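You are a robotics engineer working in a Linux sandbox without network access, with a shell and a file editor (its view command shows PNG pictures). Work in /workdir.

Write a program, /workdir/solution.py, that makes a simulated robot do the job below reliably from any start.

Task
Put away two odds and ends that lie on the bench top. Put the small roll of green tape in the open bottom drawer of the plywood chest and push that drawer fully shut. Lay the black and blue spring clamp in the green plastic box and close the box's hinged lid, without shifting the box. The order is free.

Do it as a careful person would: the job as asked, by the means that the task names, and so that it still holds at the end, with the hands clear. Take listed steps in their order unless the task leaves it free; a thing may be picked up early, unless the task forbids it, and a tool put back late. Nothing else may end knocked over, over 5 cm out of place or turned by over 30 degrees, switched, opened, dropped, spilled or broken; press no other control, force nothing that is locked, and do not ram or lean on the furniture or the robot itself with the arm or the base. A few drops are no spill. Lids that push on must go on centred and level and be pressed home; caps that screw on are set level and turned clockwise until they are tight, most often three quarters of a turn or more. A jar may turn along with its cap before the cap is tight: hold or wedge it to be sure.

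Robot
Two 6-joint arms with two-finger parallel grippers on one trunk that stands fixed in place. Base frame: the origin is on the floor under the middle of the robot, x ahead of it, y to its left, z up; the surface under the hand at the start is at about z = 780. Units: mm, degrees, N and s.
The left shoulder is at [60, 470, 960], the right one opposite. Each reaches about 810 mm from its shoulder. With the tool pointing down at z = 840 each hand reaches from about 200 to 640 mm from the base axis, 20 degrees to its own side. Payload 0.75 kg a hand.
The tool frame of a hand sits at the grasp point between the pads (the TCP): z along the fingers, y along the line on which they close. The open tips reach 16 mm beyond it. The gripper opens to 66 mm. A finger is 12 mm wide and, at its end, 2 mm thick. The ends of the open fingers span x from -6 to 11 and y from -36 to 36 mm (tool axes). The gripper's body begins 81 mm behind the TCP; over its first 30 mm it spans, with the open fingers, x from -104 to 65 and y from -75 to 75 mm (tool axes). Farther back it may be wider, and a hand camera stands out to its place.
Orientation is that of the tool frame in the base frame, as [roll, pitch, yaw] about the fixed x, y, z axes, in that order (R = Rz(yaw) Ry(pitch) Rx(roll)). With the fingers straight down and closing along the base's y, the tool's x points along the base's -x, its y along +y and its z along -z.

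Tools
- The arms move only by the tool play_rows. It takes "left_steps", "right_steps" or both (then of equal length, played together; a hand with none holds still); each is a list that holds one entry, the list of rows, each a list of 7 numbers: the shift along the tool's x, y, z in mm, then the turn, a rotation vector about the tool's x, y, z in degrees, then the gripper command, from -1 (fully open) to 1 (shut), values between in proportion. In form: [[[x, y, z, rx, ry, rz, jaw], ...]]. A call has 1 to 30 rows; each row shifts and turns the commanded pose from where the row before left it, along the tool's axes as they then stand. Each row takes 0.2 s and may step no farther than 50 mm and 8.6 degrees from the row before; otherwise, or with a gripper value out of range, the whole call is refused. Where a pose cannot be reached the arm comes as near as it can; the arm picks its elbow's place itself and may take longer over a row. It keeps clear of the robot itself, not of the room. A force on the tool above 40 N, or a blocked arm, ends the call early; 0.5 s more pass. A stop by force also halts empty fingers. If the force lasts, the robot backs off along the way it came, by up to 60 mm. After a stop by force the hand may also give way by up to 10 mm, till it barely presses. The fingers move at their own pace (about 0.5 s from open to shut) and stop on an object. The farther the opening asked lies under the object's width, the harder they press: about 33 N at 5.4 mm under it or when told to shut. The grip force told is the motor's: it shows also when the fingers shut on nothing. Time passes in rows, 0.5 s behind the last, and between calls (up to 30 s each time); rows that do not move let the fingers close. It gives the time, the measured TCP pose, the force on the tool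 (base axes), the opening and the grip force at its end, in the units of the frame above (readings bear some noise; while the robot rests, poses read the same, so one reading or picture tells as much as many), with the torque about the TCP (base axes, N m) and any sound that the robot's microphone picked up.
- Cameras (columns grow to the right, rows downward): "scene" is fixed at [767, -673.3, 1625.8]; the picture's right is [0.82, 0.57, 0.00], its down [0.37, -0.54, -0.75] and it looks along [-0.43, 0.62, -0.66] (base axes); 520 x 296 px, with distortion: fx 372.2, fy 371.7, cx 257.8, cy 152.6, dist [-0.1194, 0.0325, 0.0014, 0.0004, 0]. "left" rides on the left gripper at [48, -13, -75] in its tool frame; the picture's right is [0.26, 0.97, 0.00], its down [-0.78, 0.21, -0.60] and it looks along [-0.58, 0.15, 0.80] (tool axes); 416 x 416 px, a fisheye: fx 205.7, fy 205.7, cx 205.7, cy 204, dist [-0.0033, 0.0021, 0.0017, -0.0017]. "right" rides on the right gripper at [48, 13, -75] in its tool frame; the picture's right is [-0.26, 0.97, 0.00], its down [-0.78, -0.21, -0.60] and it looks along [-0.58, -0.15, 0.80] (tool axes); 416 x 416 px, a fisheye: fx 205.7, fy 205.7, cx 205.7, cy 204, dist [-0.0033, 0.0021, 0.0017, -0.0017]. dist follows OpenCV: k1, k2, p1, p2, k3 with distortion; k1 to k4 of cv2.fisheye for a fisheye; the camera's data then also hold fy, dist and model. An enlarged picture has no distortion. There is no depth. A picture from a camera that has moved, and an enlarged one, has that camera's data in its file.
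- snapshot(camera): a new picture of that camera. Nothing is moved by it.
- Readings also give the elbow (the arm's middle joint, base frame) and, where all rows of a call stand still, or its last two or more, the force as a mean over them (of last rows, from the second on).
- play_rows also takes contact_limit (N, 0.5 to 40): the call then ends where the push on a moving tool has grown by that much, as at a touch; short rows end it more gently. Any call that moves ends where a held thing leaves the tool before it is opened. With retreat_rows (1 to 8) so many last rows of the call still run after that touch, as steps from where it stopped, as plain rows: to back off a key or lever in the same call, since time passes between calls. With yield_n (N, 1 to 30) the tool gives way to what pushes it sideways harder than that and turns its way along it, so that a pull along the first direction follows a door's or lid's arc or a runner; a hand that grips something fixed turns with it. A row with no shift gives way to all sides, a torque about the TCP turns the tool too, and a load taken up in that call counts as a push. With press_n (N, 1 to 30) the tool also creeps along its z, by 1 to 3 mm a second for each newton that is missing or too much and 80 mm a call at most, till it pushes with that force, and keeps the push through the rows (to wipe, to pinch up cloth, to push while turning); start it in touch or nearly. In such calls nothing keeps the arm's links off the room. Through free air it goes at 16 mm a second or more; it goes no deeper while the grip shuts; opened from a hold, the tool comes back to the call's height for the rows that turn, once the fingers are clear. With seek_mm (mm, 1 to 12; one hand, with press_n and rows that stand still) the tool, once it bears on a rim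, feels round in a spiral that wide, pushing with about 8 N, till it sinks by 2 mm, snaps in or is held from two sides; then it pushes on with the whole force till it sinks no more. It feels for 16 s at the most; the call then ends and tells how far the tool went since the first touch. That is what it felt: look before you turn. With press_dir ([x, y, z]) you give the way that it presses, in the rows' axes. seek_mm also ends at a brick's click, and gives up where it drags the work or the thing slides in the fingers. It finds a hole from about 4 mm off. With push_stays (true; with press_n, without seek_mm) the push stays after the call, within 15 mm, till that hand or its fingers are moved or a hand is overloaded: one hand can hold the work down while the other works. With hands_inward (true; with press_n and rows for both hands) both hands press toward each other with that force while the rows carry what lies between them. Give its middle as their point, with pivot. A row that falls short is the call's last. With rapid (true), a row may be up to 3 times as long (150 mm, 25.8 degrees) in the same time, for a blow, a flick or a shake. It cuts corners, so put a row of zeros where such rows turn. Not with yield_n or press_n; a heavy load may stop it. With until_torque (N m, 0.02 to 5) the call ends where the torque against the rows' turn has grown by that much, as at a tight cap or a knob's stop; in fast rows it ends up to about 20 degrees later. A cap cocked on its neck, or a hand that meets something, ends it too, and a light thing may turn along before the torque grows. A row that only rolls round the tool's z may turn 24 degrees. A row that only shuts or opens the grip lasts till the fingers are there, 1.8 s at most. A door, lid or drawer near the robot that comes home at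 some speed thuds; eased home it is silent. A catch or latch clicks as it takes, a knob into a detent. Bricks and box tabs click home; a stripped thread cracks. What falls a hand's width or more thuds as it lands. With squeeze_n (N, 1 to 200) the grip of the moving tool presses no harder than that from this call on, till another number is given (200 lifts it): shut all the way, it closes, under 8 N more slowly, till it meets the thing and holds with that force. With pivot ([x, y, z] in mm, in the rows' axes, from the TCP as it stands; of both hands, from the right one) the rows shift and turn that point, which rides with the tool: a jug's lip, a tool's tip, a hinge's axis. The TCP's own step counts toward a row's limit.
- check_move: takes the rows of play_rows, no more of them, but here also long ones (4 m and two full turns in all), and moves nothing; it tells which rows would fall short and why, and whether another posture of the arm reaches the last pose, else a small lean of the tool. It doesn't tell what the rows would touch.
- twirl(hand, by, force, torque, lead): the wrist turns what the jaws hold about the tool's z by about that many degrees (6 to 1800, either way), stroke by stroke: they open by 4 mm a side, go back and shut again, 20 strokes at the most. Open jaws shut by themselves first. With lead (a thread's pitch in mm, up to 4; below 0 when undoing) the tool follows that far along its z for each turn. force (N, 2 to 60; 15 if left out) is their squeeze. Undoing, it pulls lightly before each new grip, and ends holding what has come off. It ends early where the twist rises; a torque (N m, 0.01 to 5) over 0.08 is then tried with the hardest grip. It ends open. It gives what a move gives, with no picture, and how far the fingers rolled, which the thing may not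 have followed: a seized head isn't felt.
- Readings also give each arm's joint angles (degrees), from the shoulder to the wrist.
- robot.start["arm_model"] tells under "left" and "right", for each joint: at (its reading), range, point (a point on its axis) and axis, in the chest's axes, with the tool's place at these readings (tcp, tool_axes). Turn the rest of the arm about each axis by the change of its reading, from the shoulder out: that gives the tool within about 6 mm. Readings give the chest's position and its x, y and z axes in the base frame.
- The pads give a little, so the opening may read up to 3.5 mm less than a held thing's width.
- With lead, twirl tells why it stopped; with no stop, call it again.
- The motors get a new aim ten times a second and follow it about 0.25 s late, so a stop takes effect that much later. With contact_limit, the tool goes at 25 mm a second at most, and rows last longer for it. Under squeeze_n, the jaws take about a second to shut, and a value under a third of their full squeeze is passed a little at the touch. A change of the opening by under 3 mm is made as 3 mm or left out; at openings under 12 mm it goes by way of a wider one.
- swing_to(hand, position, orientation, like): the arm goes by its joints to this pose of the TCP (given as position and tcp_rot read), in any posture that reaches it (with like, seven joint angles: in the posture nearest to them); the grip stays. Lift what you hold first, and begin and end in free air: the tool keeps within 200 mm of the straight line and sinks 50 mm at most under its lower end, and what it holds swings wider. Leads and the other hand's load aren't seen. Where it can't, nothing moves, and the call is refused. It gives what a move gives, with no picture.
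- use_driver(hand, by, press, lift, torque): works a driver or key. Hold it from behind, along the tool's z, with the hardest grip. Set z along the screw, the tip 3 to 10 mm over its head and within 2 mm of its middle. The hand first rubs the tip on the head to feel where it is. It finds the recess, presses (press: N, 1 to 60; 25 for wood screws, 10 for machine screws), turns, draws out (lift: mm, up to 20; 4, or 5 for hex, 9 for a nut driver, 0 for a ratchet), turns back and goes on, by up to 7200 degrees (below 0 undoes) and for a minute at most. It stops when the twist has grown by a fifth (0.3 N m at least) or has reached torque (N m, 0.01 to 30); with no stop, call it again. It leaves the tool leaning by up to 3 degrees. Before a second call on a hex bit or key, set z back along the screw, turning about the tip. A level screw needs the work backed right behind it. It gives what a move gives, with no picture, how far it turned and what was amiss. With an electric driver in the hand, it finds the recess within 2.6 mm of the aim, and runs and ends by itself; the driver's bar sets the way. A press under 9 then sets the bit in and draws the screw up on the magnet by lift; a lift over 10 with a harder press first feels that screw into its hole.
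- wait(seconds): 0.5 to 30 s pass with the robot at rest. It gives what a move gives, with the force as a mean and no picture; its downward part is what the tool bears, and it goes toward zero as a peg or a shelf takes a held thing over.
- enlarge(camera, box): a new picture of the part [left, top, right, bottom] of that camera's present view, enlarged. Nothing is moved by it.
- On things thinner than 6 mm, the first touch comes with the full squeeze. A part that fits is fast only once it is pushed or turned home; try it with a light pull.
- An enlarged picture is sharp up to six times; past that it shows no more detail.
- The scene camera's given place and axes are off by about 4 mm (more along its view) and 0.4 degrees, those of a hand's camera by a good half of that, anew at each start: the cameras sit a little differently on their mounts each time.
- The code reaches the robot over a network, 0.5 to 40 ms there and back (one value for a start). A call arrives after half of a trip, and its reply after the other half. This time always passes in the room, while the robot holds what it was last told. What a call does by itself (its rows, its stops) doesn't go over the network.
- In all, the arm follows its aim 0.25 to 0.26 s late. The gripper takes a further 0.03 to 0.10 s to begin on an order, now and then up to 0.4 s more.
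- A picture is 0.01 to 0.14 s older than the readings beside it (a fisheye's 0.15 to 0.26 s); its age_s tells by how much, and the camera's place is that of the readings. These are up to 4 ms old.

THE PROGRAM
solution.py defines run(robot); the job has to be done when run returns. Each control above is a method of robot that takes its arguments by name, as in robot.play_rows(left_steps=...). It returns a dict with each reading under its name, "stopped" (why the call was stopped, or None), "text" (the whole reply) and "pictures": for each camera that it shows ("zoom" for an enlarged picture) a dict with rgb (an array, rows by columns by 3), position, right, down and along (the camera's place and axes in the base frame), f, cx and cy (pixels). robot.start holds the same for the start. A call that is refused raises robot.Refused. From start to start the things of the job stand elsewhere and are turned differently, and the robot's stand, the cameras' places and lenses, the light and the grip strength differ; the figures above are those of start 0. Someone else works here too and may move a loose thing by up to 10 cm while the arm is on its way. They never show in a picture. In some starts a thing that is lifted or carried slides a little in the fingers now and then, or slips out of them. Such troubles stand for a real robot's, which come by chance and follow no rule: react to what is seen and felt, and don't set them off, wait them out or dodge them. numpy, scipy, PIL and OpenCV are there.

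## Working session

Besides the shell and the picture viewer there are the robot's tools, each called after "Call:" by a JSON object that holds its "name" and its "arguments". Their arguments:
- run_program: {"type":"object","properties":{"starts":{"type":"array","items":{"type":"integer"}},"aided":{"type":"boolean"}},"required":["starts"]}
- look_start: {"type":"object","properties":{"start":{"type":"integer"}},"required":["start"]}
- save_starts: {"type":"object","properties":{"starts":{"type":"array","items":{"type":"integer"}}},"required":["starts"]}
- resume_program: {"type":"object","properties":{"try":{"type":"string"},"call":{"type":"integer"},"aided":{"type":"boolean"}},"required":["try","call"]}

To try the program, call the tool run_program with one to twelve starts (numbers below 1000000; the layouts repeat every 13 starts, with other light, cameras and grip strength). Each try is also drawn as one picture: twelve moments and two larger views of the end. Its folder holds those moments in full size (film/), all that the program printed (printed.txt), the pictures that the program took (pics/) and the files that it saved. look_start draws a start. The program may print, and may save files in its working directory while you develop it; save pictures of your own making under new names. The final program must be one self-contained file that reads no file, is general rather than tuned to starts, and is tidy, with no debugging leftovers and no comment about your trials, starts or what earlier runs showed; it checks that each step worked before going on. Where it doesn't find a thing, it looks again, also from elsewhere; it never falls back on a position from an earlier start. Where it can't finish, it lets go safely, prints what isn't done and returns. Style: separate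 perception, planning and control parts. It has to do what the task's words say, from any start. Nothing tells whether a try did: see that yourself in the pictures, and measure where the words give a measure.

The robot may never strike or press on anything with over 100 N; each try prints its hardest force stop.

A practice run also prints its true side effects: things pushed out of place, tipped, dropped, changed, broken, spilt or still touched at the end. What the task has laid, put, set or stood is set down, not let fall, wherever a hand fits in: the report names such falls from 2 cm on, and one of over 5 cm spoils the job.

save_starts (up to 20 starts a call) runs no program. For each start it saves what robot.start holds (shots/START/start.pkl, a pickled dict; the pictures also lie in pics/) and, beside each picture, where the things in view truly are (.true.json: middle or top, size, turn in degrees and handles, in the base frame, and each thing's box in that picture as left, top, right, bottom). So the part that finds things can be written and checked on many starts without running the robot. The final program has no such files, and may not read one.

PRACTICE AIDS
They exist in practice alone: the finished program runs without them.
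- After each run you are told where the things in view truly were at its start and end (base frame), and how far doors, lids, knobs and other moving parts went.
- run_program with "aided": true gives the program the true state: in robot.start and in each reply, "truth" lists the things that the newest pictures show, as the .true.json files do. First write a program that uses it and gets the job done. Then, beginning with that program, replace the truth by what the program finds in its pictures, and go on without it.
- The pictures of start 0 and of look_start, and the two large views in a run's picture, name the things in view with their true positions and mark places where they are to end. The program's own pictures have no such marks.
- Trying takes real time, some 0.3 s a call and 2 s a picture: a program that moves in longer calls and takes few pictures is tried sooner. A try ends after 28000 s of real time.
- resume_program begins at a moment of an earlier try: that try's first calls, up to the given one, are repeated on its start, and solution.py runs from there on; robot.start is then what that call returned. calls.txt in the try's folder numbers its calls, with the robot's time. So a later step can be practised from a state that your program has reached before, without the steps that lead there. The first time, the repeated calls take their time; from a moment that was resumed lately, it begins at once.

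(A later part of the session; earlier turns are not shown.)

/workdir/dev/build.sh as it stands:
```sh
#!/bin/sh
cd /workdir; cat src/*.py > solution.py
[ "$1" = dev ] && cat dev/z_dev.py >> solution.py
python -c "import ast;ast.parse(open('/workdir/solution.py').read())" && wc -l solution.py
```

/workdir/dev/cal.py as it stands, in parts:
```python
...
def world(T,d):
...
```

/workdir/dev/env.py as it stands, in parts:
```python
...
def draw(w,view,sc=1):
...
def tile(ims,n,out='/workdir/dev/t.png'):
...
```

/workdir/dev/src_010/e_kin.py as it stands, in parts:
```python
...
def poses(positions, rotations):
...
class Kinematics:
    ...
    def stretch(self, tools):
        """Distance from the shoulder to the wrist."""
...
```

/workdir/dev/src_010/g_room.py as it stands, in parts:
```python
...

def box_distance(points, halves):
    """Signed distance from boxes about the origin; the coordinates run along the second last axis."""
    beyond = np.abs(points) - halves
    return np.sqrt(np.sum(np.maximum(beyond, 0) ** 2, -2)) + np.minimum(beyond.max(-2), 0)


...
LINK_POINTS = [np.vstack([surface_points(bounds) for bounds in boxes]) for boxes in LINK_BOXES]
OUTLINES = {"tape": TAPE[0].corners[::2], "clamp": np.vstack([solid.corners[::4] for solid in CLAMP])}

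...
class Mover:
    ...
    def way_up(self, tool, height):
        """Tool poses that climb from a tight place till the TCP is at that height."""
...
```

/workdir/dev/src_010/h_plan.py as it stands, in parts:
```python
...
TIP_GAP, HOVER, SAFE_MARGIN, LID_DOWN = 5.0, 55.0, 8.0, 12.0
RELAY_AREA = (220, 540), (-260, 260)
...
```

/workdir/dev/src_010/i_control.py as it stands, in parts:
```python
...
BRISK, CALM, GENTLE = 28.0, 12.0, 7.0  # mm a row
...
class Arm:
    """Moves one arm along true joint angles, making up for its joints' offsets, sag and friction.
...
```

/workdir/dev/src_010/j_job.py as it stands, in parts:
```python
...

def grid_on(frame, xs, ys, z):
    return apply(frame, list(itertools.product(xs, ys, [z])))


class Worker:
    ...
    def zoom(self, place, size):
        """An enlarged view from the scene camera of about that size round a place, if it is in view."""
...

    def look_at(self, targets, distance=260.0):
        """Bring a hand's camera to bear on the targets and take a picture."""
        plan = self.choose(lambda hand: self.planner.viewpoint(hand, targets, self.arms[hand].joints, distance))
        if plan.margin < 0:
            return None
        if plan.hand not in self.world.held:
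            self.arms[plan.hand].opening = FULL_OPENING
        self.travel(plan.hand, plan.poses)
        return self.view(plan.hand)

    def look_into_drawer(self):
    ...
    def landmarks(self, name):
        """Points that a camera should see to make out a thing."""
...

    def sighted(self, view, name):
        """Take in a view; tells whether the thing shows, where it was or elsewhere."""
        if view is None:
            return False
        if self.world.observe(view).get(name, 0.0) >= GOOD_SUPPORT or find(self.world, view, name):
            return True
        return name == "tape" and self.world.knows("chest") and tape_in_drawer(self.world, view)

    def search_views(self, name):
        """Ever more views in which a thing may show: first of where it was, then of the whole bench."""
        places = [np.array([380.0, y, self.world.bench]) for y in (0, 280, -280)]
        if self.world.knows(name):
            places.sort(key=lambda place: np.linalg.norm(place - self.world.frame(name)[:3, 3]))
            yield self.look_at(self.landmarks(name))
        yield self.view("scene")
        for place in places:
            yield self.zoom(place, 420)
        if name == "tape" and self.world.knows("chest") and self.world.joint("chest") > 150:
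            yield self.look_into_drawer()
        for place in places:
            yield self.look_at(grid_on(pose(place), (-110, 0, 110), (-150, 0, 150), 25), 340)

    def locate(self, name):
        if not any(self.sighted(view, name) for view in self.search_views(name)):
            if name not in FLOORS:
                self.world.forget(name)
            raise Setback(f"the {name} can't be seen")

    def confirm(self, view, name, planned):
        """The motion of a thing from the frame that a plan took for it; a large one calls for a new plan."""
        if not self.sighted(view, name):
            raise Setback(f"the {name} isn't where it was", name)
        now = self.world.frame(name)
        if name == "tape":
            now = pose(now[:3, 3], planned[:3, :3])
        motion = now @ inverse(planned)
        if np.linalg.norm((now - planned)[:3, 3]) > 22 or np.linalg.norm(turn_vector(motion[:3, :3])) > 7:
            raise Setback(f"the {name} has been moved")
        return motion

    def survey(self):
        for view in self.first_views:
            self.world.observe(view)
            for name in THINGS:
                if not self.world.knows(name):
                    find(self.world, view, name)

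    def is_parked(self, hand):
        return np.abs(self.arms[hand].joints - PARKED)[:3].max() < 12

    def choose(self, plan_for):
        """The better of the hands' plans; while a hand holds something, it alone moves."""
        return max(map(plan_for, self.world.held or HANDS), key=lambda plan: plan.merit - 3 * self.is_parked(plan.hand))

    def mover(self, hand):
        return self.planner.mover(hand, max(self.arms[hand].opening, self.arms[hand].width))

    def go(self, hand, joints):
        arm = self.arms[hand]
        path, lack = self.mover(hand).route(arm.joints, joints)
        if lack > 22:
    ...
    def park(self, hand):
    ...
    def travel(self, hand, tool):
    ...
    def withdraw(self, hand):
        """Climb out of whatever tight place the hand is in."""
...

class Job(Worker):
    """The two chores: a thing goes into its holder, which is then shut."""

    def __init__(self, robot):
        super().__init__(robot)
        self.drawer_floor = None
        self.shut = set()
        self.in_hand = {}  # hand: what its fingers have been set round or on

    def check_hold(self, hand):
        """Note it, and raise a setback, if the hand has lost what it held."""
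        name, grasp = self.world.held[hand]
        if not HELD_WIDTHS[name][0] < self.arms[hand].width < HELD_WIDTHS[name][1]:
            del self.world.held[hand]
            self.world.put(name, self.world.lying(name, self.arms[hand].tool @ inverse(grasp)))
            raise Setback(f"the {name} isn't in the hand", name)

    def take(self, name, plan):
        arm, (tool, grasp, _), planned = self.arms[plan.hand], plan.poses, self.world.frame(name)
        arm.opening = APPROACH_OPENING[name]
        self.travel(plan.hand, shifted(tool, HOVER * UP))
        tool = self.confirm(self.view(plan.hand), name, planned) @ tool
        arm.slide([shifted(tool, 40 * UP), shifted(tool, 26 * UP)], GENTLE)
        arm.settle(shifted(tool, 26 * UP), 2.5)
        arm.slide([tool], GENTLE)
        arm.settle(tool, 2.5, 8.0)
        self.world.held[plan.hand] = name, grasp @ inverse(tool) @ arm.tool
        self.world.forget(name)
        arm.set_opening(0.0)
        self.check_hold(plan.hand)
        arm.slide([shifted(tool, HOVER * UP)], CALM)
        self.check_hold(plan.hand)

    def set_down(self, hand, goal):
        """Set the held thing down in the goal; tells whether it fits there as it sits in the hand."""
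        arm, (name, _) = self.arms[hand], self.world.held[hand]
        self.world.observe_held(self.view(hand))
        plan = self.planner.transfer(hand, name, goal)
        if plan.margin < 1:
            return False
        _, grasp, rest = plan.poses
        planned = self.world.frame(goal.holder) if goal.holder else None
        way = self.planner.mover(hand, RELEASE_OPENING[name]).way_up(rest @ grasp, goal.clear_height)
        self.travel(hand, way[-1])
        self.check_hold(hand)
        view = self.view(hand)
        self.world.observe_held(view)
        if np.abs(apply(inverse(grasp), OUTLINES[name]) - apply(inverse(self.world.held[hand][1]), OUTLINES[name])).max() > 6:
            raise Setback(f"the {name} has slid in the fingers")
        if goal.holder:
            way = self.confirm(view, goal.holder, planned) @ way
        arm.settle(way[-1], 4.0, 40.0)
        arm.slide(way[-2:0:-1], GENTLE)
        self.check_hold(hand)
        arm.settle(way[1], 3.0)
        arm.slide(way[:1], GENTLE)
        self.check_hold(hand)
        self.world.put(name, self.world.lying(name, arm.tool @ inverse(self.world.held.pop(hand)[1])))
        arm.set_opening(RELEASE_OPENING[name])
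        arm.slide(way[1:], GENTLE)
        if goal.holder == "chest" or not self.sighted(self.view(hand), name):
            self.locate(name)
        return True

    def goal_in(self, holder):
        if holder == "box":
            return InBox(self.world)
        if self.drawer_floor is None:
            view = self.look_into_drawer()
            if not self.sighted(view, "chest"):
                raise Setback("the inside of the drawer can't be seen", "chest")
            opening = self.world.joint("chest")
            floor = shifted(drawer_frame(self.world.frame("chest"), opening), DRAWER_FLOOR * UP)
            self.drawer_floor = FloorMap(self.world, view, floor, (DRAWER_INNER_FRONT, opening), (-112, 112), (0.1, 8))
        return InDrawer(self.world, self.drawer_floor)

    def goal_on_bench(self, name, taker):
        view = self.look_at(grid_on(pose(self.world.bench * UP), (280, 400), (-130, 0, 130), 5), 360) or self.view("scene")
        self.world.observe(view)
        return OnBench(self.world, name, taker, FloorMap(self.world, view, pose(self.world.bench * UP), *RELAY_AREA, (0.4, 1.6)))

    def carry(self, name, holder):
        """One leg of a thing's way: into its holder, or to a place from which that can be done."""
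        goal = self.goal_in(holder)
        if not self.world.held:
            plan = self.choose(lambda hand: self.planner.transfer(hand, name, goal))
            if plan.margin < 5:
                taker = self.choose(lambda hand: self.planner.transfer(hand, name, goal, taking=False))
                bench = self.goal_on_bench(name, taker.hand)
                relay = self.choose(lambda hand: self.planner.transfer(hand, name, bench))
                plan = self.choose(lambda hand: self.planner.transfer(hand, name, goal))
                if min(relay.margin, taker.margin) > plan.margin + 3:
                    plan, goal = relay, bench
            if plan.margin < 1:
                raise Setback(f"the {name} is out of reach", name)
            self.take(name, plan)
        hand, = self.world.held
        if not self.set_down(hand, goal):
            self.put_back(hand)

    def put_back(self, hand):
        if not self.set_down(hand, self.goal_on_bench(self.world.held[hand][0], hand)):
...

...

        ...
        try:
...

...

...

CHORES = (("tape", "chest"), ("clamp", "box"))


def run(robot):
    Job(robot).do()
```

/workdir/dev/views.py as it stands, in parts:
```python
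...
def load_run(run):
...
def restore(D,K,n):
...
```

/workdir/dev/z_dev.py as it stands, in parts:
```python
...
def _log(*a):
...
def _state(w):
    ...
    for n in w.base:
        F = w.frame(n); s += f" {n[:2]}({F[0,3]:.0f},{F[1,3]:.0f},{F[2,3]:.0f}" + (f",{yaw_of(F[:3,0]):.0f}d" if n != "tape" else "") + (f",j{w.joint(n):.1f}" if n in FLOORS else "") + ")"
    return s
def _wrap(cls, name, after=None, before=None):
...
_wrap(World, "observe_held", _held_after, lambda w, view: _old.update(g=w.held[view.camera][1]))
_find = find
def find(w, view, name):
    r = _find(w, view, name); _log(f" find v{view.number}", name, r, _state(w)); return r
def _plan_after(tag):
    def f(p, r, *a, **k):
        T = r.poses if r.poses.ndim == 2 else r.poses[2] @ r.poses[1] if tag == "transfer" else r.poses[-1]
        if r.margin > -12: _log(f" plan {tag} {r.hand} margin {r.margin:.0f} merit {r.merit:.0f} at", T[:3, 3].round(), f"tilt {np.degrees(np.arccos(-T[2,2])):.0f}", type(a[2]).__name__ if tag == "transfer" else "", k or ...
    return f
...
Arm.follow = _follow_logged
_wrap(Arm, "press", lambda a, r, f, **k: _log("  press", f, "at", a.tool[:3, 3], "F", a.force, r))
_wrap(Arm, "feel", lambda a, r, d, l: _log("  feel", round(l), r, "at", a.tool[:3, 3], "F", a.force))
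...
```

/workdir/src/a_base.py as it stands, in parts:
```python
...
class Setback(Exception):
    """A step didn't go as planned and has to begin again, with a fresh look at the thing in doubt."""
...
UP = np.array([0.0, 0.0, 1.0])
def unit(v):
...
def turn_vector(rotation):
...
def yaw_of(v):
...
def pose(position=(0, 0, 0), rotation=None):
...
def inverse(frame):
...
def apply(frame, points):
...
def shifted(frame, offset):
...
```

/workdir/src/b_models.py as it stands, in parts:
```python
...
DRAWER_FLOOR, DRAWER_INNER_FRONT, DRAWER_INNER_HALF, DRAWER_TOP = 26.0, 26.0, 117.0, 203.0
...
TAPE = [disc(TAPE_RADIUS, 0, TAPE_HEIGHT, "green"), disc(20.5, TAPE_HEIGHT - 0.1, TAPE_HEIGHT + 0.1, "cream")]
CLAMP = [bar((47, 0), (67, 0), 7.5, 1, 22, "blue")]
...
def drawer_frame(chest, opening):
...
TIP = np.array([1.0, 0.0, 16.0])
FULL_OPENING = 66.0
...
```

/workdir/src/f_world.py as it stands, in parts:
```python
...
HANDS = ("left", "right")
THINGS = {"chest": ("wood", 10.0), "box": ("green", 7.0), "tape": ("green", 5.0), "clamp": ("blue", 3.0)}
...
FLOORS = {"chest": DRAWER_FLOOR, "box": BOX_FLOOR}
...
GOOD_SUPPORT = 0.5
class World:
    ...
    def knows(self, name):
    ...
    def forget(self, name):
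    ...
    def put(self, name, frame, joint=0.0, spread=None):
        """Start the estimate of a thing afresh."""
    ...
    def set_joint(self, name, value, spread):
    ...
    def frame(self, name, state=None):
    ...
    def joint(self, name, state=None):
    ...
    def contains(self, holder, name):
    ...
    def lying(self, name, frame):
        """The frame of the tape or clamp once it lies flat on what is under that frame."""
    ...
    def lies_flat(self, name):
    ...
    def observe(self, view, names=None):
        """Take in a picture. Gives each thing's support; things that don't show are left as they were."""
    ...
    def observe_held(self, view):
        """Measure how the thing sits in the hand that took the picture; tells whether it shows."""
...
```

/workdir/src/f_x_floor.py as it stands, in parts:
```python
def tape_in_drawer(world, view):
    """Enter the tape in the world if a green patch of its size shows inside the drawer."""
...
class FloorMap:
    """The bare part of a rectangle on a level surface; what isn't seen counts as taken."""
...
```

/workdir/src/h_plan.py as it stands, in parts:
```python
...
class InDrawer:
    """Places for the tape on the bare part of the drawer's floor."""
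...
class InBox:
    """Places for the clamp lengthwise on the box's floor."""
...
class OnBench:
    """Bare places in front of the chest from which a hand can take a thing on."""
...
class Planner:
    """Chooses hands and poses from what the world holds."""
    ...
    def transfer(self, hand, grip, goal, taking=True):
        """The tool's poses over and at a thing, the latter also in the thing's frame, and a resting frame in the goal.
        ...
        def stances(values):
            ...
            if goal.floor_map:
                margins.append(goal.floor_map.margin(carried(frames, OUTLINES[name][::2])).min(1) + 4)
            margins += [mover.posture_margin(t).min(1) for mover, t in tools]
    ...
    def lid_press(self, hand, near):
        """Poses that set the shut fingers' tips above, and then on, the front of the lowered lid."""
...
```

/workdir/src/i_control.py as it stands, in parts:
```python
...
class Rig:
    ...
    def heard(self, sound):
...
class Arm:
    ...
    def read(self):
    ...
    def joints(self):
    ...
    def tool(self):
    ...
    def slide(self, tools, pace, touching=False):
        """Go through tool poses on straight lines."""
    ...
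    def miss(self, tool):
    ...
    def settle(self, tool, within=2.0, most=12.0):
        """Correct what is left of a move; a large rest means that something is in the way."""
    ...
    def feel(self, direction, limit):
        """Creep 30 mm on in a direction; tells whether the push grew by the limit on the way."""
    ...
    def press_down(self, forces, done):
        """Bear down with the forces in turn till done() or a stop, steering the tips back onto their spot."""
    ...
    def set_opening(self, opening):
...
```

```bash
cd /workdir; python - <<'E'
def sub(path, old, new, n=1):
    s=open(path).read(); assert s.count(old)>=1, (path, old[:60]); open(path,'w').write(s.replace(old,new) if n==0 else s.replace(old,new,n))
def between(path, a, b, new):
    s=open(path).read(); i=s.index(a); j=s.index(b,i) if b else len(s); open(path,'w').write(s[:i]+new+s[j:])
J='src/j_job.py'
sub(J,'''def grid_on(''','''CHORES = (("tape", "chest"), ("clamp", "box"))
UNDONE = {"tape": "the tape isn't in the drawer", "chest": "the drawer isn't shut",
          "clamp": "the clamp isn't in the box", "box": "the box's lid isn't closed"}
PRESS_FORCES = (2, 4, 6, 8, 10, 12, 14, 17, 20, 23, 26, 29, 32, 35)


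def grid_on(''')
sub(J,'''    def look_at(self, targets, distance=260.0):''','''    def look_at(self, targets, distance=260.0, last_eye=None):''')
sub(J,'self.arms[hand].joints, distance))','self.arms[hand].joints, distance, last_eye))')
between(J,'    def sighted(','    def search_views','''    def sighted(self, view, name, earlier=()):
        """Take in a view; tells whether the thing shows, where it was or elsewhere."""
        if view is None:
            return False
        if self.world.observe(view).get(name, 0.0) >= GOOD_SUPPORT or find(self.world, [view, *earlier], name, tumbled=True):
            return True
        return name == "tape" and self.world.knows("chest") and tape_in_drawer(self.world, view)

''')
between(J,'    def locate(','    def is_parked','''    def locate(self, name):
        """Look about till the thing shows; what shows only from afar or at a slant is checked from another side."""
        views = []
        for view in filter(None, self.search_views(name)):
            if self.sighted(view, name, views[:1]):
                if name in FLOORS or self.in_drawer(name) or (view.camera != "scene" and self.world.lies_flat(name)):
                    return
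                second = self.look_at(self.landmarks(name), last_eye=view.eye)
                if second is None or self.sighted(second, name, [view]):
                    return
            views.append(view)
        if name not in FLOORS:
            self.world.forget(name)
        raise Setback(f"the {name} can't be seen")

    def in_drawer(self, name):
        return self.world.knows("chest") and self.world.contains("chest", name)

    def confirm(self, view, name, planned):
        """The motion of a thing from the frame that a plan took for it; a large one calls for a new plan."""
        if not self.sighted(view, name):
            raise Setback(f"the {name} isn't where it was", name)
        now = self.world.frame(name)
        if name == "tape":
            now = pose(now[:3, 3], Rotation.align_vectors([now[:3, 2]], [planned[:3, 2]])[0].as_matrix() @ planned[:3, :3])
        motion = now @ inverse(planned)
        if np.linalg.norm((now - planned)[:3, 3]) > 22 or np.linalg.norm(turn_vector(motion[:3, :3])) > 7:
            raise Setback(f"the {name} has been moved", None if self.world.lies_flat(name) else name)
        return motion

    def survey(self):
        for view in self.first_views:
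            self.world.observe(view)
            for name in THINGS:
                if not self.world.knows(name):
                    find(self.world, [view], name)

''')
between(J,'class Job(Worker)',None,'''class Job(Worker):
    """The two chores: a thing goes into its holder, which is then shut."""

    def __init__(self, robot):
        super().__init__(robot)
        self.drawer_floor = None
        self.grip = None  # the grip that the fingers were last shut in
        self.done = set()

    def check_hold(self, hand, widths=(4, 62)):
        """Note it, and raise a setback, if the hand has lost what it held."""
        name, grasp = self.world.held[hand]
        if not widths[0] < self.arms[hand].width < widths[1]:
            del self.world.held[hand]
            self.world.put(name, self.world.lying(name, self.arms[hand].tool @ inverse(grasp)))
            raise Setback(f"the {name} isn't in the hand", name)

    def take(self, grip, plan):
        arm, name, tools, planned = self.arms[plan.hand], grip.name, plan.poses[:2], self.world.frame(grip.name)
        arm.opening = grip.approach
        self.travel(plan.hand, tools[0])
        for share, rest in ((0.48, 12.0), (0.0, 8.0)):
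            motion = self.confirm(self.view(plan.hand), name, planned)
            tools, planned = motion @ tools, motion @ planned
            way = (tools[0] - tools[1])[:3, 3]
            arm.slide([shifted(tools[1], (share + 0.35) * way), shifted(tools[1], share * way)], GENTLE)
            arm.settle(shifted(tools[1], share * way), 2.5, rest)
        self.grip, self.world.held[plan.hand] = grip, (name, plan.poses[2] @ inverse(tools[1]) @ arm.tool)
        self.world.forget(name)
        arm.set_opening(0.0)
        self.check_hold(plan.hand, grip.widths)
        arm.slide(tools[:1], CALM)
        self.check_hold(plan.hand)

    def release(self, hand):
        name, grasp = self.world.held.pop(hand)
        self.world.put(name, self.world.lying(name, self.arms[hand].tool @ inverse(grasp)))
        self.arms[hand].set_opening(self.grip.release)
        self.grip = None

    def set_down(self, hand, goal):
        """Set the held thing down in the goal; tells whether it fits there as it sits in the hand."""
        arm, name = self.arms[hand], self.grip.name
        self.world.observe_held(self.view(hand))
        plan = self.planner.transfer(hand, self.grip, goal)
        if plan.margin < 1:
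            return False
        grasp, rest = plan.poses[2:]
        planned = self.world.frame(goal.holder) if goal.holder else None
        way = self.planner.mover(hand, self.grip.release).way_up(rest @ grasp, goal.clear_height)
        self.travel(hand, way[-1])
        self.check_hold(hand)
        view = self.view(hand)
        self.world.observe_held(view)
        if np.abs(apply(inverse(grasp), OUTLINES[name]) - apply(inverse(self.world.held[hand][1]), OUTLINES[name])).max() > 6:
            raise Setback(f"the {name} has slid in the fingers")
        if goal.holder:
            way = self.confirm(view, goal.holder, planned) @ way
        arm.settle(way[-1], 4.0, 40.0)
        arm.slide(way[-2:0:-1], GENTLE)
        self.check_hold(hand)
        arm.settle(way[1], 3.0)
        arm.slide(way[:1], GENTLE)
        self.check_hold(hand)
        self.release(hand)
        arm.slide(way[1:], GENTLE)
        if goal.holder == "chest" or not self.sighted(self.view(hand), name):
            self.locate(name)
        return True

    def goal_in(self, holder):
        if holder == "box":
            return InBox(self.world)
        if self.drawer_floor is None:
            view = self.look_into_drawer()
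            if not self.sighted(view, "chest"):
                raise Setback("the inside of the drawer can't be seen", "chest")
            opening = self.world.joint("chest")
            floor = shifted(drawer_frame(self.world.frame("chest"), opening), DRAWER_FLOOR * UP)
            bounds = (DRAWER_INNER_FRONT, opening), (-DRAWER_INNER_HALF, DRAWER_INNER_HALF)
            self.drawer_floor = FloorMap(self.world, view, floor, *bounds, odd_on_wood)
        return InDrawer(self.world, self.drawer_floor)

    def map_bench(self):
        top = pose(self.world.bench * UP)
        view = self.look_at(grid_on(top, (280, 400), (-130, 0, 130), 5), 360) or self.view("scene")
        self.world.observe(view)
        return FloorMap(self.world, view, top, *RELAY_AREA, odd_on_bench)

    def plan_leg(self, name, goal):
        """A grip, a plan and a goal: the holder or, if that is too tight from where the thing lies, a place on the bench."""
        def plan(grip, to, taking=True):
            return self.choose(lambda hand: self.planner.transfer(hand, grip, to, taking))

        direct = plan(GRIPS[name][0], goal)
        if direct.margin >= 5:
            return GRIPS[name][0], direct, goal
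        floor_map, taker = self.map_bench(), plan(GRIPS[name][0], goal, taking=False)
        bench, legs = OnBench(self.world, name, taker.hand, floor_map), []
        for grip in GRIPS[name]:
            direct, relay = plan(grip, goal), plan(grip, bench)
            legs += [(direct.margin, (grip, direct, goal)), (min(relay.margin, taker.margin) - 3, (grip, relay, bench))]
            if max(direct.margin, legs[-1][0]) >= 3:
                break
        return max(legs, key=lambda leg: leg[0])[1]

    def carry(self, name, holder):
        """One leg of a thing's way into its holder."""
        goal = self.goal_in(holder)
        if not self.world.held:
            grip, plan, goal = self.plan_leg(name, goal)
            if plan.margin < 1:
                raise Setback(f"the {name} is out of reach", name)
            self.take(grip, plan)
        hand, = self.world.held
        if not self.set_down(hand, goal):
            self.put_back(hand)

    def put_back(self, hand):
        if not self.set_down(hand, OnBench(self.world, self.grip.name, hand, self.map_bench())):
            raise Setback("there's no room to set things down")

    def stowed(self, name, holder):
        if not self.world.knows(name) or not self.world.contains(holder, name):
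            return False
        corners = apply(inverse(self.world.frame(holder)) @ self.world.frame(name), OUTLINES[name])
        return np.all(np.abs(corners) < (103, 67, 56)) if holder == "box" else corners[:, 2].max() < DRAWER_TOP - 20

    def shut_drawer(self):
        plan = self.choose(self.planner.drawer_push)
        if plan.margin < 1:
            raise Setback("the drawer's front is out of reach", "chest")
        arm, tools, chest = self.arms[plan.hand], plan.poses, self.world.frame("chest")
        inward = chest[:3, 0]
        arm.opening = 0.0
        self.travel(plan.hand, tools[0])
        arm.settle(tools[0], 5.0, 40.0)
        try:
            arm.slide([*(tool for tool in tools[1:] if (tools[-1] - tool)[:3, 3] @ inward > 20),
                       shifted(tools[-1], -12 * inward)], CALM, touching=True)
            touched = arm.feel(inward, np.clip(32 - np.linalg.norm(arm.force), 8, 20))
            if not touched or arm.miss(tools[-1]) @ inward > 3:
                arm.feel(inward, 40)
        finally:
            self.world.set_joint("chest", max(arm.miss(tools[-1]) @ inward, 0), 5)
            arm.slide([shifted(arm.tool, -45 * inward)], CALM)
        self.sighted(self.zoom(apply(chest, DRAWER_TOP * UP), 520), "chest")
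        if self.world.joint("chest") > 5:
            raise Setback("the drawer hasn't gone home", "chest")

    def tip_lid(self):
        plan = self.choose(self.planner.lid_push)
        if plan.margin < 1:
            raise Setback("the lid is out of reach", "box")
        arm, tools, planned = self.arms[plan.hand], plan.poses, self.world.frame("box")
        arm.opening = 0.0
        self.travel(plan.hand, shifted(tools[0], 50 * UP))
        tools = self.confirm(self.view(plan.hand), "box", planned) @ tools
        arm.slide(tools[:1], CALM)
        arm.slide([*tools[1:], shifted(tools[-1], 25 * UP)], GENTLE)
        self.world.set_joint("box", 3, 4)

    def press_lid(self):
        plan = self.choose(lambda hand: self.planner.lid_press(hand, self.arms[hand].joints))
        if plan.margin < 1:
            raise Setback("the lid is out of reach", "box")
        arm, (above, on), planned = self.arms[plan.hand], plan.poses, self.world.frame("box")
        arm.opening = 0.0
        self.travel(plan.hand, above)
        on = self.confirm(self.view(plan.hand), "box", planned) @ on
        if self.world.joint("box") > LID_DOWN:
            raise Setback("the lid hasn't come down", "box")
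        arm.slide([shifted(on, 18 * UP)], GENTLE)
        arm.settle(shifted(on, 18 * UP), 3.0)
        arm.slide([shifted(on, 10 * UP)], 3.0, touching=True)
        arm.press_down(PRESS_FORCES, lambda: self.rig.heard("click"))
        arm.slide([shifted(arm.tool, 40 * UP)], GENTLE)

    def shut_lid(self):
        if self.world.joint("box") > LID_DOWN:
            self.rig.sounds.clear()
            self.tip_lid()
        if not self.rig.heard("click"):
            self.press_lid()
        if not self.rig.heard("click"):
            raise Setback("the lid hasn't clicked shut", "box")

    def recover(self, doubt):
        """After a setback: open a hand that has lost its hold, get clear and look again."""
        for hand in list(self.world.held):
            try:
                self.check_hold(hand)
            except Setback as loss:
                doubt = loss.doubt
        for hand, arm in self.arms.items():
            if self.grip and not self.world.held and arm.opening == 0:
                arm.set_opening(min(max(arm.width + 12, self.grip.release), FULL_OPENING))
            self.withdraw(hand)
        self.grip = self.grip if self.world.held else None
        if doubt:
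            self.locate(doubt)

    def advance(self, name, holder):
        """Do the next step of a chore."""
        for needed in (*FLOORS, name):
            if not (self.world.knows(needed) or needed in self.done or (needed == name and self.world.held)):
                self.locate(needed)
        if self.stowed(name, holder):
            self.done.add(name)
            self.world.forget(name)
        if name in self.done:
            (self.shut_drawer if holder == "chest" else self.shut_lid)()
            self.done.add(holder)
        else:
            self.carry(name, holder)

    def persist(self, step, finished, tries):
        """Repeat a step, recovering from setbacks, till it is finished; gives the last setback."""
        setback, pending = None, False
        for _ in range(tries):
            if finished() and not pending:
                break
            try:
                if pending:
                    self.recover(setback.doubt)
                pending = False
                if not finished():
                    step()
            except Setback as error:
                setback, pending = error, True
        return setback

    def let_go(self):
        """Leave nothing in the hands: on a bare place if there is one, else lowered till it touches."""
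        self.persist(lambda: self.put_back(*self.world.held), lambda: not self.world.held, 3)
        for hand in list(self.world.held):
            any(self.arms[hand].feel(-UP, 8) for _ in range(12))
            self.release(hand)

    def stand_clear(self):
        for hand in HANDS:
            self.withdraw(hand)
            self.park(hand)

    def do(self):
        self.survey()
        setbacks = {}
        for name, holder in 2 * CHORES:
            setbacks[name] = self.persist(lambda: self.advance(name, holder), lambda: holder in self.done, 9)
            self.let_go()
        self.persist(self.stand_clear, lambda: all(map(self.is_parked, HANDS)), 3)
        for name, holder in CHORES:
            if holder not in self.done:
                undone = " and ".join(UNDONE[part] for part in (name, holder) if part not in self.done)
                print(f"Not done: {undone} ({setbacks[name] or 'too many tries'}).")


def run(robot):
    Job(robot).do()
''')
Z='dev/z_dev.py'
between(Z,'_find = find','def _plan_after','''_find = find
def find(w, views, name, **k):
    r = _find(w, views, name, **k); _log(f" find v{views[0].number}+{len(views)-1}", name, r, _state(w)); return r
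''')
sub(Z,'r.poses[2] @ r.poses[1] if tag','r.poses[3] @ r.poses[2] if tag')
sub(Z,'type(a[2]).__name__ if tag == "transfer" else ""','(type(a[2]).__name__, GRIPS[a[1].name].index(a[1]), a[3:]) if tag == "transfer" else ""')
sub(Z,'''_wrap(Arm, "press", lambda a, r, f, **k: _log("  press", f, "at", a.tool[:3, 3], "F", a.force, r))''','''_pd = Arm.press_down
def _pd_logged(a, forces, done):
    def d(): _log("  press at", apply(a.tool, TIP), "F", a.force); return done()
    _pd(a, forces, d)
Arm.press_down = _pd_logged''')
sub(Z,'''(f",j{w.joint(n):.1f}" if n in FLOORS else "")''','''(f",j{w.joint(n):.1f}" if n in FLOORS else f",t{np.degrees(np.arccos(min(1,F[2,2]))):.0f}" * (F[2,2] < .9999))''')
E
cat dev/t6.py
```

```text
from env import *
class Fake:
    def __init__(s,f): s.room_at=f
def desc(K,T):
    q=K.joints(T); return f'tilt{np.degrees(np.arccos(-T[2,2])):.0f} d{K.stretch(T):.0f} q{q.round()}'
for i in map(int,sys.argv[2:]):
    s=start(i); K={h:Kinematics(s,h) for h in HANDS}; w=World(K); TF=true_frames(truth(i))
    for m in TF: w.put(m,*TF[m])
    P=Planner(w); print('start',i,{n:TF[n][0][:2,3].round() for n in TF})
    def show(tag,f):
        for h in HANDS:
            t=time.time(); p=f(h); 
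            if p.margin>-15: print(f'  {tag} {h[0]} margin {p.margin:.0f} merit {p.merit:.0f} {time.time()-t:.1f}s',end=' '); yield h,p
    if 't' in sys.argv[1]:
        goal=InDrawer(w,Fake(lambda x,y:y*0+np.minimum(y+45,np.hypot(x-175,y+25)-10)))
        for h,p in show('tape',lambda h:P.transfer(h,'tape',goal)):
            T,G,F=p.poses; print(desc(K[h],T),'|',desc(K[h],F@G),apply(inverse(goal.frame),F[:3,3]).round(),f'land{np.degrees(np.arccos(F[2,2])):.0f}',end=' ')
            m=P.mover(h,27,'tape',G); t=time.time(); way=m.way_up(F@G,goal.clear_height); print('way',len(way),m.margin(way,('floor',)).min().round(),f'{time.time()-t:.1f}s')
    w.forget('tape')
    if 'd' in sys.argv[1]:
        for h,p in show('drawer',P.drawer_push): print(apply(inverse(w.frame('chest')),p.poses[-1][:3,3]).round(),desc(K[h],p.poses[0]),'|',desc(K[h],p.poses[-1]))
    w.set_joint('chest',0,1)
    if 'c' in sys.argv[1]:
        goal=InBox(w)
        for h,p in show('clamp',lambda h:P.transfer(h,'clamp',goal)):
            T,G,F=p.poses; print(desc(K[h],T),'|',desc(K[h],F@G),f'land{np.degrees(np.arccos(F[2,2])):.0f}',end=' ')
            m=P.mover(h,64,'clamp',G); way=m.way_up(F@G,goal.clear_height); print('way',len(way),m.margin(way,('floor',)).min().round())
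    w.forget('clamp')
    if 'l' in sys.argv[1]:
        for h,p in show('lid',P.lid_push): print(desc(K[h],p.poses[0]),'|',desc(K[h],p.poses[-1]))
```

```bash
cd /workdir/dev; export OMP_NUM_THREADS=1; cat > t8.py <<'E'
from views import *
D,K=load_run('010_start10'); ims=[]
def rep(w,tag,t):
    F=w.frame('clamp'); print(tag,F[:3,3].round(),'yaw %.0f'%yaw_of(F[:3,0]),'normal',F[:3,2]*100,'arms',apply(F,[(-8,22.5,12),(-8,-22.5,12)]).round().tolist(),'flat',w.lies_flat('clamp'),'%.1fs'%(time.time()-t))
for n in (10,11,12,13,14):
    w,v=restore(D,K,n); w.forget('clamp'); w.observe(v); t=time.time()
    if find(w,[v],'clamp',tumbled=True): rep(w,f'v{n}',t)
    else: print(n,'none')
    if n!=11: ims.append(draw(w,v,.9))
w,v=restore(D,K,10); w.forget('clamp'); w.observe(v); find(w,[v],'clamp',tumbled=True)
_,v2=restore(D,K,13); print(w.observe(v2)); rep(w,'10+13',time.time())
P=Planner(w)
for g in GRIPS['clamp']:
    for h in HANDS:
        t=time.time(); p=P.transfer(h,g,InBox(w)); print(h,round(p.margin),round(p.merit),p.poses[1][:3,3].round(),'%.1fs'%(time.time()-t))
tile(ims,4)
E
python t8.py; cat > t6.py <<'E'
from views import *
def desc(K,T):
    q=K.joints(T); return f'tilt{np.degrees(np.arccos(-T[2,2])):.0f} d{K.stretch(T):.0f}'
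for s in sys.argv[1:]:
    D,K=load_run(f'010_start{s}'); w,v=restore(D,K,3); w.observe(v); P=Planner(w); op=w.joint('chest')
    m=FloorMap(w,v,shifted(drawer_frame(w.frame('chest'),op),DRAWER_FLOOR*UP),(26,op),(-117,117),odd_on_wood); goal=InDrawer(w,m)
    t=time.time(); p=max((P.transfer(h,GRIPS['tape'][0],goal) for h in HANDS),key=lambda p:p.merit)
    print(s,p.hand,f'margin {p.margin:.0f} merit {p.merit:.0f}',apply(inverse(goal.frame),p.poses[3][:3,3]).round(),desc(K[p.hand],p.poses[3]@p.poses[2]),f'land{np.degrees(np.arccos(p.poses[3][2,2])):.0f} {time.time()-t:.0f}s')
E
python t6.py 1 2 5 6 7 8 9 12; grep -h -m1 InDrawer ../runs/010_start{1,2,5,6,7,8,9,12}/log.txt
```

```text
v10 [414.  69. 813.] yaw -125 normal [ -2.6 -43.8  89.8] arms [[437.0, 59.0, 822.0], [399.0, 81.0, 832.0]] flat False 0.5s
v11 [404.  77. 781.] yaw -113 normal [  0.   0. 100.] arms [[428.0, 75.0, 793.0], [387.0, 93.0, 793.0]] flat True 0.2s
v12 [411.  65. 821.] yaw -124 normal [-12.1 -48.9  86.4] arms [[433.0, 55.0, 832.0], [394.0, 76.0, 839.0]] flat False 0.4s
13 none
v14 [414.  68. 813.] yaw -125 normal [  0.8 -45.1  89.2] arms [[438.0, 58.0, 821.0], [400.0, 79.0, 832.0]] flat False 0.6s
{'box': np.float64(0.7758620689655172), 'clamp': np.float64(0.8703703703703703)}
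10+13 [414.  68. 809.] yaw -125 normal [ -6.2 -39.6  91.6] arms [[436.0, 58.0, 819.0], [398.0, 80.0, 826.0]] flat False 0.0s
left 11 -10 [403.  47. 827.] 1.4s
right 12 1 [403.  42. 824.] 1.5s
left 12 -15 [407. 117. 854.] 2.2s
right 13 3 [408. 115. 855.] 1.3s
1 left margin 11 merit -2 [135.  13.  31.] tilt30 d574 land23 3s
2 left margin 11 merit 2 [139. -20.  36.] tilt29 d575 land18 3s
5 left margin 22 merit 16 [143.  41.  32.] tilt20 d564 land11 3s
6 left margin 10 merit -5 [143.  19.  34.] tilt31 d575 land21 4s
7 left margin 15 merit 9 [139. -18.  34.] tilt24 d572 land16 3s
8 left margin 11 merit -0 [144.  19.  31.] tilt30 d573 land18 3s
9 left margin 11 merit -4 [143.  15.  32.] tilt32 d576 land22 4s
12 left margin 13 merit -5 [148.  19.  30.] tilt31 d574 land19 3s
[3 11s]  plan transfer left margin 10 merit -2 at [622. 106. 839.] tilt 29 InDrawer 
[2 5s]  plan transfer left margin 11 merit 2 at [675. 207. 836.] tilt 29 InDrawer 
[3 9s]  plan transfer left margin 23 merit 18 at [628. 212. 834.] tilt 21 InDrawer 
[3 11s]  plan transfer left margin 10 merit -6 at [627. 104. 838.] tilt 31 InDrawer 
[3 11s]  plan transfer left margin 15 merit 9 at [631. 159. 838.] tilt 24 InDrawer 
[2 8s]  plan transfer left margin 11 merit -1 at [625. 112. 836.] tilt 29 InDrawer 
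[2 6s]  plan transfer left margin 10 merit -8 at [617.  91. 838.] tilt 31 InDrawer 
[3 11s]  plan transfer left margin 11 merit -8 at [675. 212. 840.] tilt 28 InDrawer 
```

View /workdir/dev/t.png

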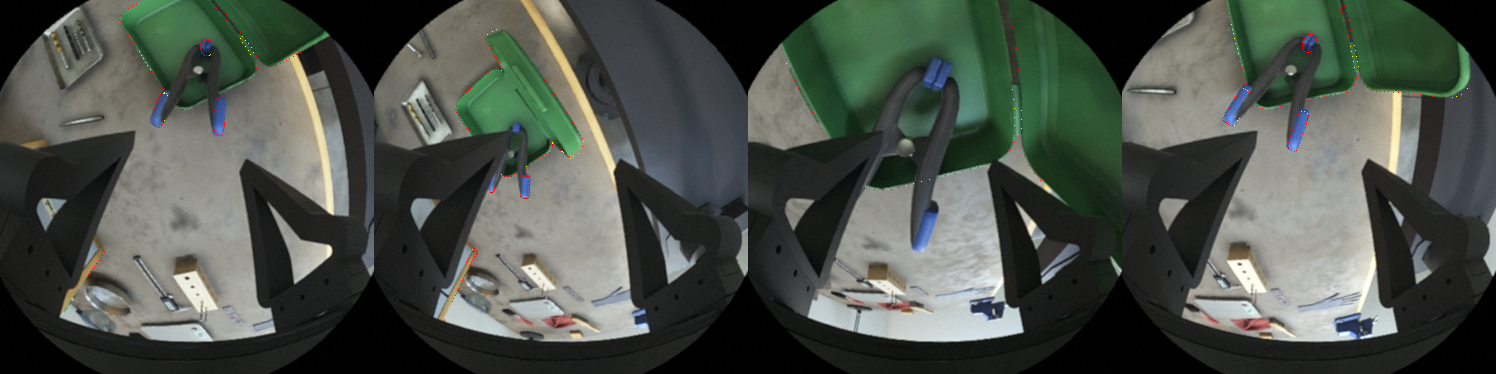

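```bash
cd /workdir/dev; export OMP_NUM_THREADS=1; python - <<'E'
from env import *
print(OUTLINES['tape'][::2,:2].round().tolist())
s=open('/workdir/src/g_room.py').read()
old=s[s.index('OUTLINES = '):s.index('\n',s.index('OUTLINES = '))]
s=s.replace(old,'OUTLINES = {"tape": outer_points(TAPE, 32), "clamp": outer_points(CLAMP, 44)}')
s=s.replace('def box_distance(','''def outer_points(solids, count):
    """A few well spread corners of the solids' common hull."""
    corners = np.vstack([solid.corners for solid in solids])
    corners = corners[ConvexHull(corners).vertices]
    chosen = [corners[:, 2].argmin()]
    while len(chosen) < count:
        chosen.append(np.linalg.norm((corners[:, None] - corners[chosen]) * [1, 1, 2], axis=2).min(1).argmax())
    return corners[chosen]


def box_distance(''',1)
open('/workdir/src/g_room.py','w').write(s)
s=open('/workdir/src/h_plan.py').read().replace('OUTLINES[name][::2]','OUTLINES[name]'); open('/workdir/src/h_plan.py','w').write(s)
E
python - <<'E'
from env import *
for n,S in (('tape',TAPE),('clamp',CLAMP)):
    C=np.vstack([s.corners for s in S]); d=unit(np.random.randn(2000,3)); print(n,((d@C.T).max(1)-(d@OUTLINES[n].T).max(1)).max())
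E
python t6.py 1 2 5 6 7 8 9 12
```

```text
[[-31.0, 0.0], [-29.0, 12.0], [-22.0, 22.0], [-12.0, 29.0], [0.0, 31.0], [12.0, 29.0], [22.0, 22.0], [29.0, 12.0], [-31.0, 0.0], [-29.0, 12.0], [-22.0, 22.0], [-12.0, 29.0], [0.0, 31.0], [12.0, 29.0], [22.0, 22.0], [29.0, 12.0]]
tape 1.1676438779334326
clamp 1.9424154203033765
1 left margin 12 merit -0 [153.  16.  38.] tilt33 d573 land23 4s
2 left margin 13 merit 2 [148.  19.  37.] tilt31 d575 land21 3s
5 left margin 23 merit 16 [145.  41.  32.] tilt20 d564 land12 3s
6 left margin 11 merit -2 [148.  14.  38.] tilt33 d574 land23 4s
7 left margin 17 merit 9 [148.  24.  35.] tilt27 d570 land17 3s
8 left margin 12 merit -1 [149.  19.  38.] tilt31 d574 land23 3s
9 left margin 10 merit -4 [151.  16.  38.] tilt34 d574 land23 4s
12 left margin 12 merit -5 [155.  22.  36.] tilt33 d573 land20 3s
```

```bash
cd /workdir; dev/build.sh dev
```

```text
2097 solution.py
```

Call:
{"name": "run_program", "arguments": {"starts": [9,4,10,7]}}

```text
start 9: the program ran to its end; ended at 0 s after 0 calls; force stops 0; side effects: none; picture: runs/011_start9/film.png
truly, at the start (base frame, mm): spare insulating tape middle [450.0, 294.0, 789.0], turned 97.0 degrees; odds and ends drawer middle [659.0, 100.0, 874.0], slid to 260.0 (shut 0.0, open 285.0); spring clamp middle [342.0, 304.0, 792.0], turned 90.0 degrees; green box top [375.0, -5.0, 784.0], turned 134.0 degrees; plastic box lid middle [294.0, -82.0, 890.0], turned to 105.0 degrees (shut 0.0, open 105.0); lid middle [535.0, -575.0, 990.0], turned -70.0 degrees; water bottle middle [535.0, -575.0, 886.0], turned -70.0 degrees; cut-off axle rod middle [505.0, -400.0, 786.0], turned -87.0 degrees; plastic box middle [375.0, -5.0, 801.0], turned 134.0 degrees
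truly, at the end (base frame, mm): spare insulating tape middle [450.0, 294.0, 789.0], turned 97.0 degrees; odds and ends drawer middle [659.0, 100.0, 874.0], slid to 260.0 (shut 0.0, open 285.0); spring clamp middle [342.0, 304.0, 792.0], turned 90.0 degrees; green box top [375.0, -5.0, 784.0], turned 134.0 degrees; plastic box lid middle [294.0, -82.0, 890.0], turned to 105.0 degrees (shut 0.0, open 105.0); lid middle [535.0, -575.0, 990.0], turned -70.0 degrees; water bottle middle [535.0, -575.0, 886.0], turned -70.0 degrees; cut-off axle rod middle [505.0, -400.0, 786.0], turned -87.0 degrees; plastic box middle [375.0, -5.0, 801.0], turned 134.0 degrees
truly, parts that move: odds and ends drawer slides from 0 (shut) to 285 (open) mm: 260 at the start, 260 to 260 on the way, 260 at the end; plastic box lid turns from 0 (shut) to 105 (open) degrees: 105 at the start, 105 to 105 on the way, 105 at the end
EXC                                                                                                                                                                       ~~~~~~~~~~~~~~~~~~~~~~~~~~~~~~~~~~~~~~~~~~~~~~~~^~~~~~~~~~~~~~~~~~
TypeError: can't multiply sequence by non-int of type 'numpy.bool'

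start 4: the program ran to its end; ended at 0 s after 0 calls; force stops 0; side effects: none; picture: runs/011_start4/film.png
truly, at the start (base frame, mm): spare insulating tape middle [299.0, 347.0, 789.0], turned -110.0 degrees; odds and ends drawer middle [659.0, 150.0, 874.0], slid to 260.0 (shut 0.0, open 285.0); spring clamp middle [398.0, 206.0, 792.0], turned 76.0 degrees; green box top [373.0, -91.0, 784.0], turned 153.0 degrees; plastic box lid middle [323.0, -191.0, 890.0], turned to 105.0 degrees (shut 0.0, open 105.0); plastic box middle [373.0, -91.0, 801.0], turned 153.0 degrees
truly, at the end (base frame, mm): spare insulating tape middle [299.0, 347.0, 789.0], turned -110.0 degrees; odds and ends drawer middle [659.0, 150.0, 874.0], slid to 260.0 (shut 0.0, open 285.0); spring clamp middle [398.0, 206.0, 792.0], turned 76.0 degrees; green box top [373.0, -91.0, 784.0], turned 153.0 degrees; plastic box lid middle [323.0, -191.0, 890.0], turned to 105.0 degrees (shut 0.0, open 105.0); plastic box middle [373.0, -91.0, 801.0], turned 153.0 degrees
truly, parts that move: odds and ends drawer slides from 0 (shut) to 285 (open) mm: 260 at the start, 260 to 260 on the way, 260 at the end; plastic box lid turns from 0 (shut) to 105 (open) degrees: 105 at the start, 105 to 105 on the way, 105 at the end
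EXC                                                                                                                                                                       ~~~~~~~~~~~~~~~~~~~~~~~~~~~~~~~~~~~~~~~~~~~~~~~~^~~~~~~~~~~~~~~~~~
TypeError: can't multiply sequence by non-int of type 'numpy.bool'

start 10: the program ran to its end; ended at 0 s after 0 calls; force stops 0; side effects: none; picture: runs/011_start10/film.png
truly, at the start (base frame, mm): spare insulating tape middle [288.0, 370.0, 789.0], turned 167.0 degrees; odds and ends drawer middle [659.0, 150.0, 874.0], slid to 260.0 (shut 0.0, open 285.0); spring clamp middle [427.0, 259.0, 792.0], turned -69.0 degrees; green box top [410.0, -7.0, 784.0], turned 97.0 degrees; plastic box lid middle [299.0, -20.0, 890.0], turned to 105.0 degrees (shut 0.0, open 105.0); lid middle [535.0, -525.0, 990.0], turned -70.0 degrees; water bottle middle [535.0, -525.0, 886.0], turned -70.0 degrees; cut-off axle rod middle [505.0, -350.0, 786.0], turned -87.0 degrees
truly, at the end (base frame, mm): spare insulating tape middle [288.0, 370.0, 789.0], turned 167.0 degrees; odds and ends drawer middle [659.0, 150.0, 874.0], slid to 260.0 (shut 0.0, open 285.0); spring clamp middle [427.0, 259.0, 792.0], turned -69.0 degrees; green box top [410.0, -7.0, 784.0], turned 97.0 degrees; plastic box lid middle [299.0, -20.0, 890.0], turned to 105.0 degrees (shut 0.0, open 105.0); lid middle [535.0, -525.0, 990.0], turned -70.0 degrees; water bottle middle [535.0, -525.0, 886.0], turned -70.0 degrees; cut-off axle rod middle [505.0, -350.0, 786.0], turned -87.0 degrees
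truly, parts that move: odds and ends drawer slides from 0 (shut) to 285 (open) mm: 260 at the start, 260 to 260 on the way, 260 at the end; plastic box lid turns from 0 (shut) to 105 (open) degrees: 105 at the start, 105 to 105 on the way, 105 at the end
EXC                                                                                                                                                                       ~~~~~~~~~~~~~~~~~~~~~~~~~~~~~~~~~~~~~~~~~~~~~~~~^~~~~~~~~~~~~~~~~~
TypeError: can't multiply sequence by non-int of type 'numpy.bool'

start 7: the program ran to its end; ended at 0 s after 0 calls; force stops 0; side effects: none; picture: runs/011_start7/film.png
truly, at the start (base frame, mm): spare insulating tape middle [297.0, 166.0, 789.0], turned 138.0 degrees; odds and ends drawer top [652.0, 150.0, 806.0], turned -90.0 degrees; odds and ends drawer middle [659.0, 150.0, 874.0], slid to 260.0 (shut 0.0, open 285.0); spring clamp middle [373.0, 42.0, 792.0], turned -27.0 degrees; green box top [295.0, -172.0, 784.0], turned -77.0 degrees; plastic box lid middle [404.0, -147.0, 890.0], turned to 105.0 degrees (shut 0.0, open 105.0); plastic box middle [295.0, -172.0, 801.0], turned -77.0 degrees
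truly, at the end (base frame, mm): spare insulating tape middle [297.0, 166.0, 789.0], turned 138.0 degrees; odds and ends drawer top [652.0, 150.0, 806.0], turned -90.0 degrees; odds and ends drawer middle [659.0, 150.0, 874.0], slid to 260.0 (shut 0.0, open 285.0); spring clamp middle [373.0, 42.0, 792.0], turned -27.0 degrees; green box top [295.0, -172.0, 784.0], turned -77.0 degrees; plastic box lid middle [404.0, -147.0, 890.0], turned to 105.0 degrees (shut 0.0, open 105.0); plastic box middle [295.0, -172.0, 801.0], turned -77.0 degrees
truly, parts that move: odds and ends drawer slides from 0 (shut) to 285 (open) mm: 260 at the start, 260 to 260 on the way, 260 at the end; plastic box lid turns from 0 (shut) to 105 (open) degrees: 105 at the start, 105 to 105 on the way, 105 at the end
EXC                                                                                                                                                                       ~~~~~~~~~~~~~~~~~~~~~~~~~~~~~~~~~~~~~~~~~~~~~~~~^~~~~~~~~~~~~~~~~~
TypeError: can't multiply sequence by non-int of type 'numpy.bool'
```

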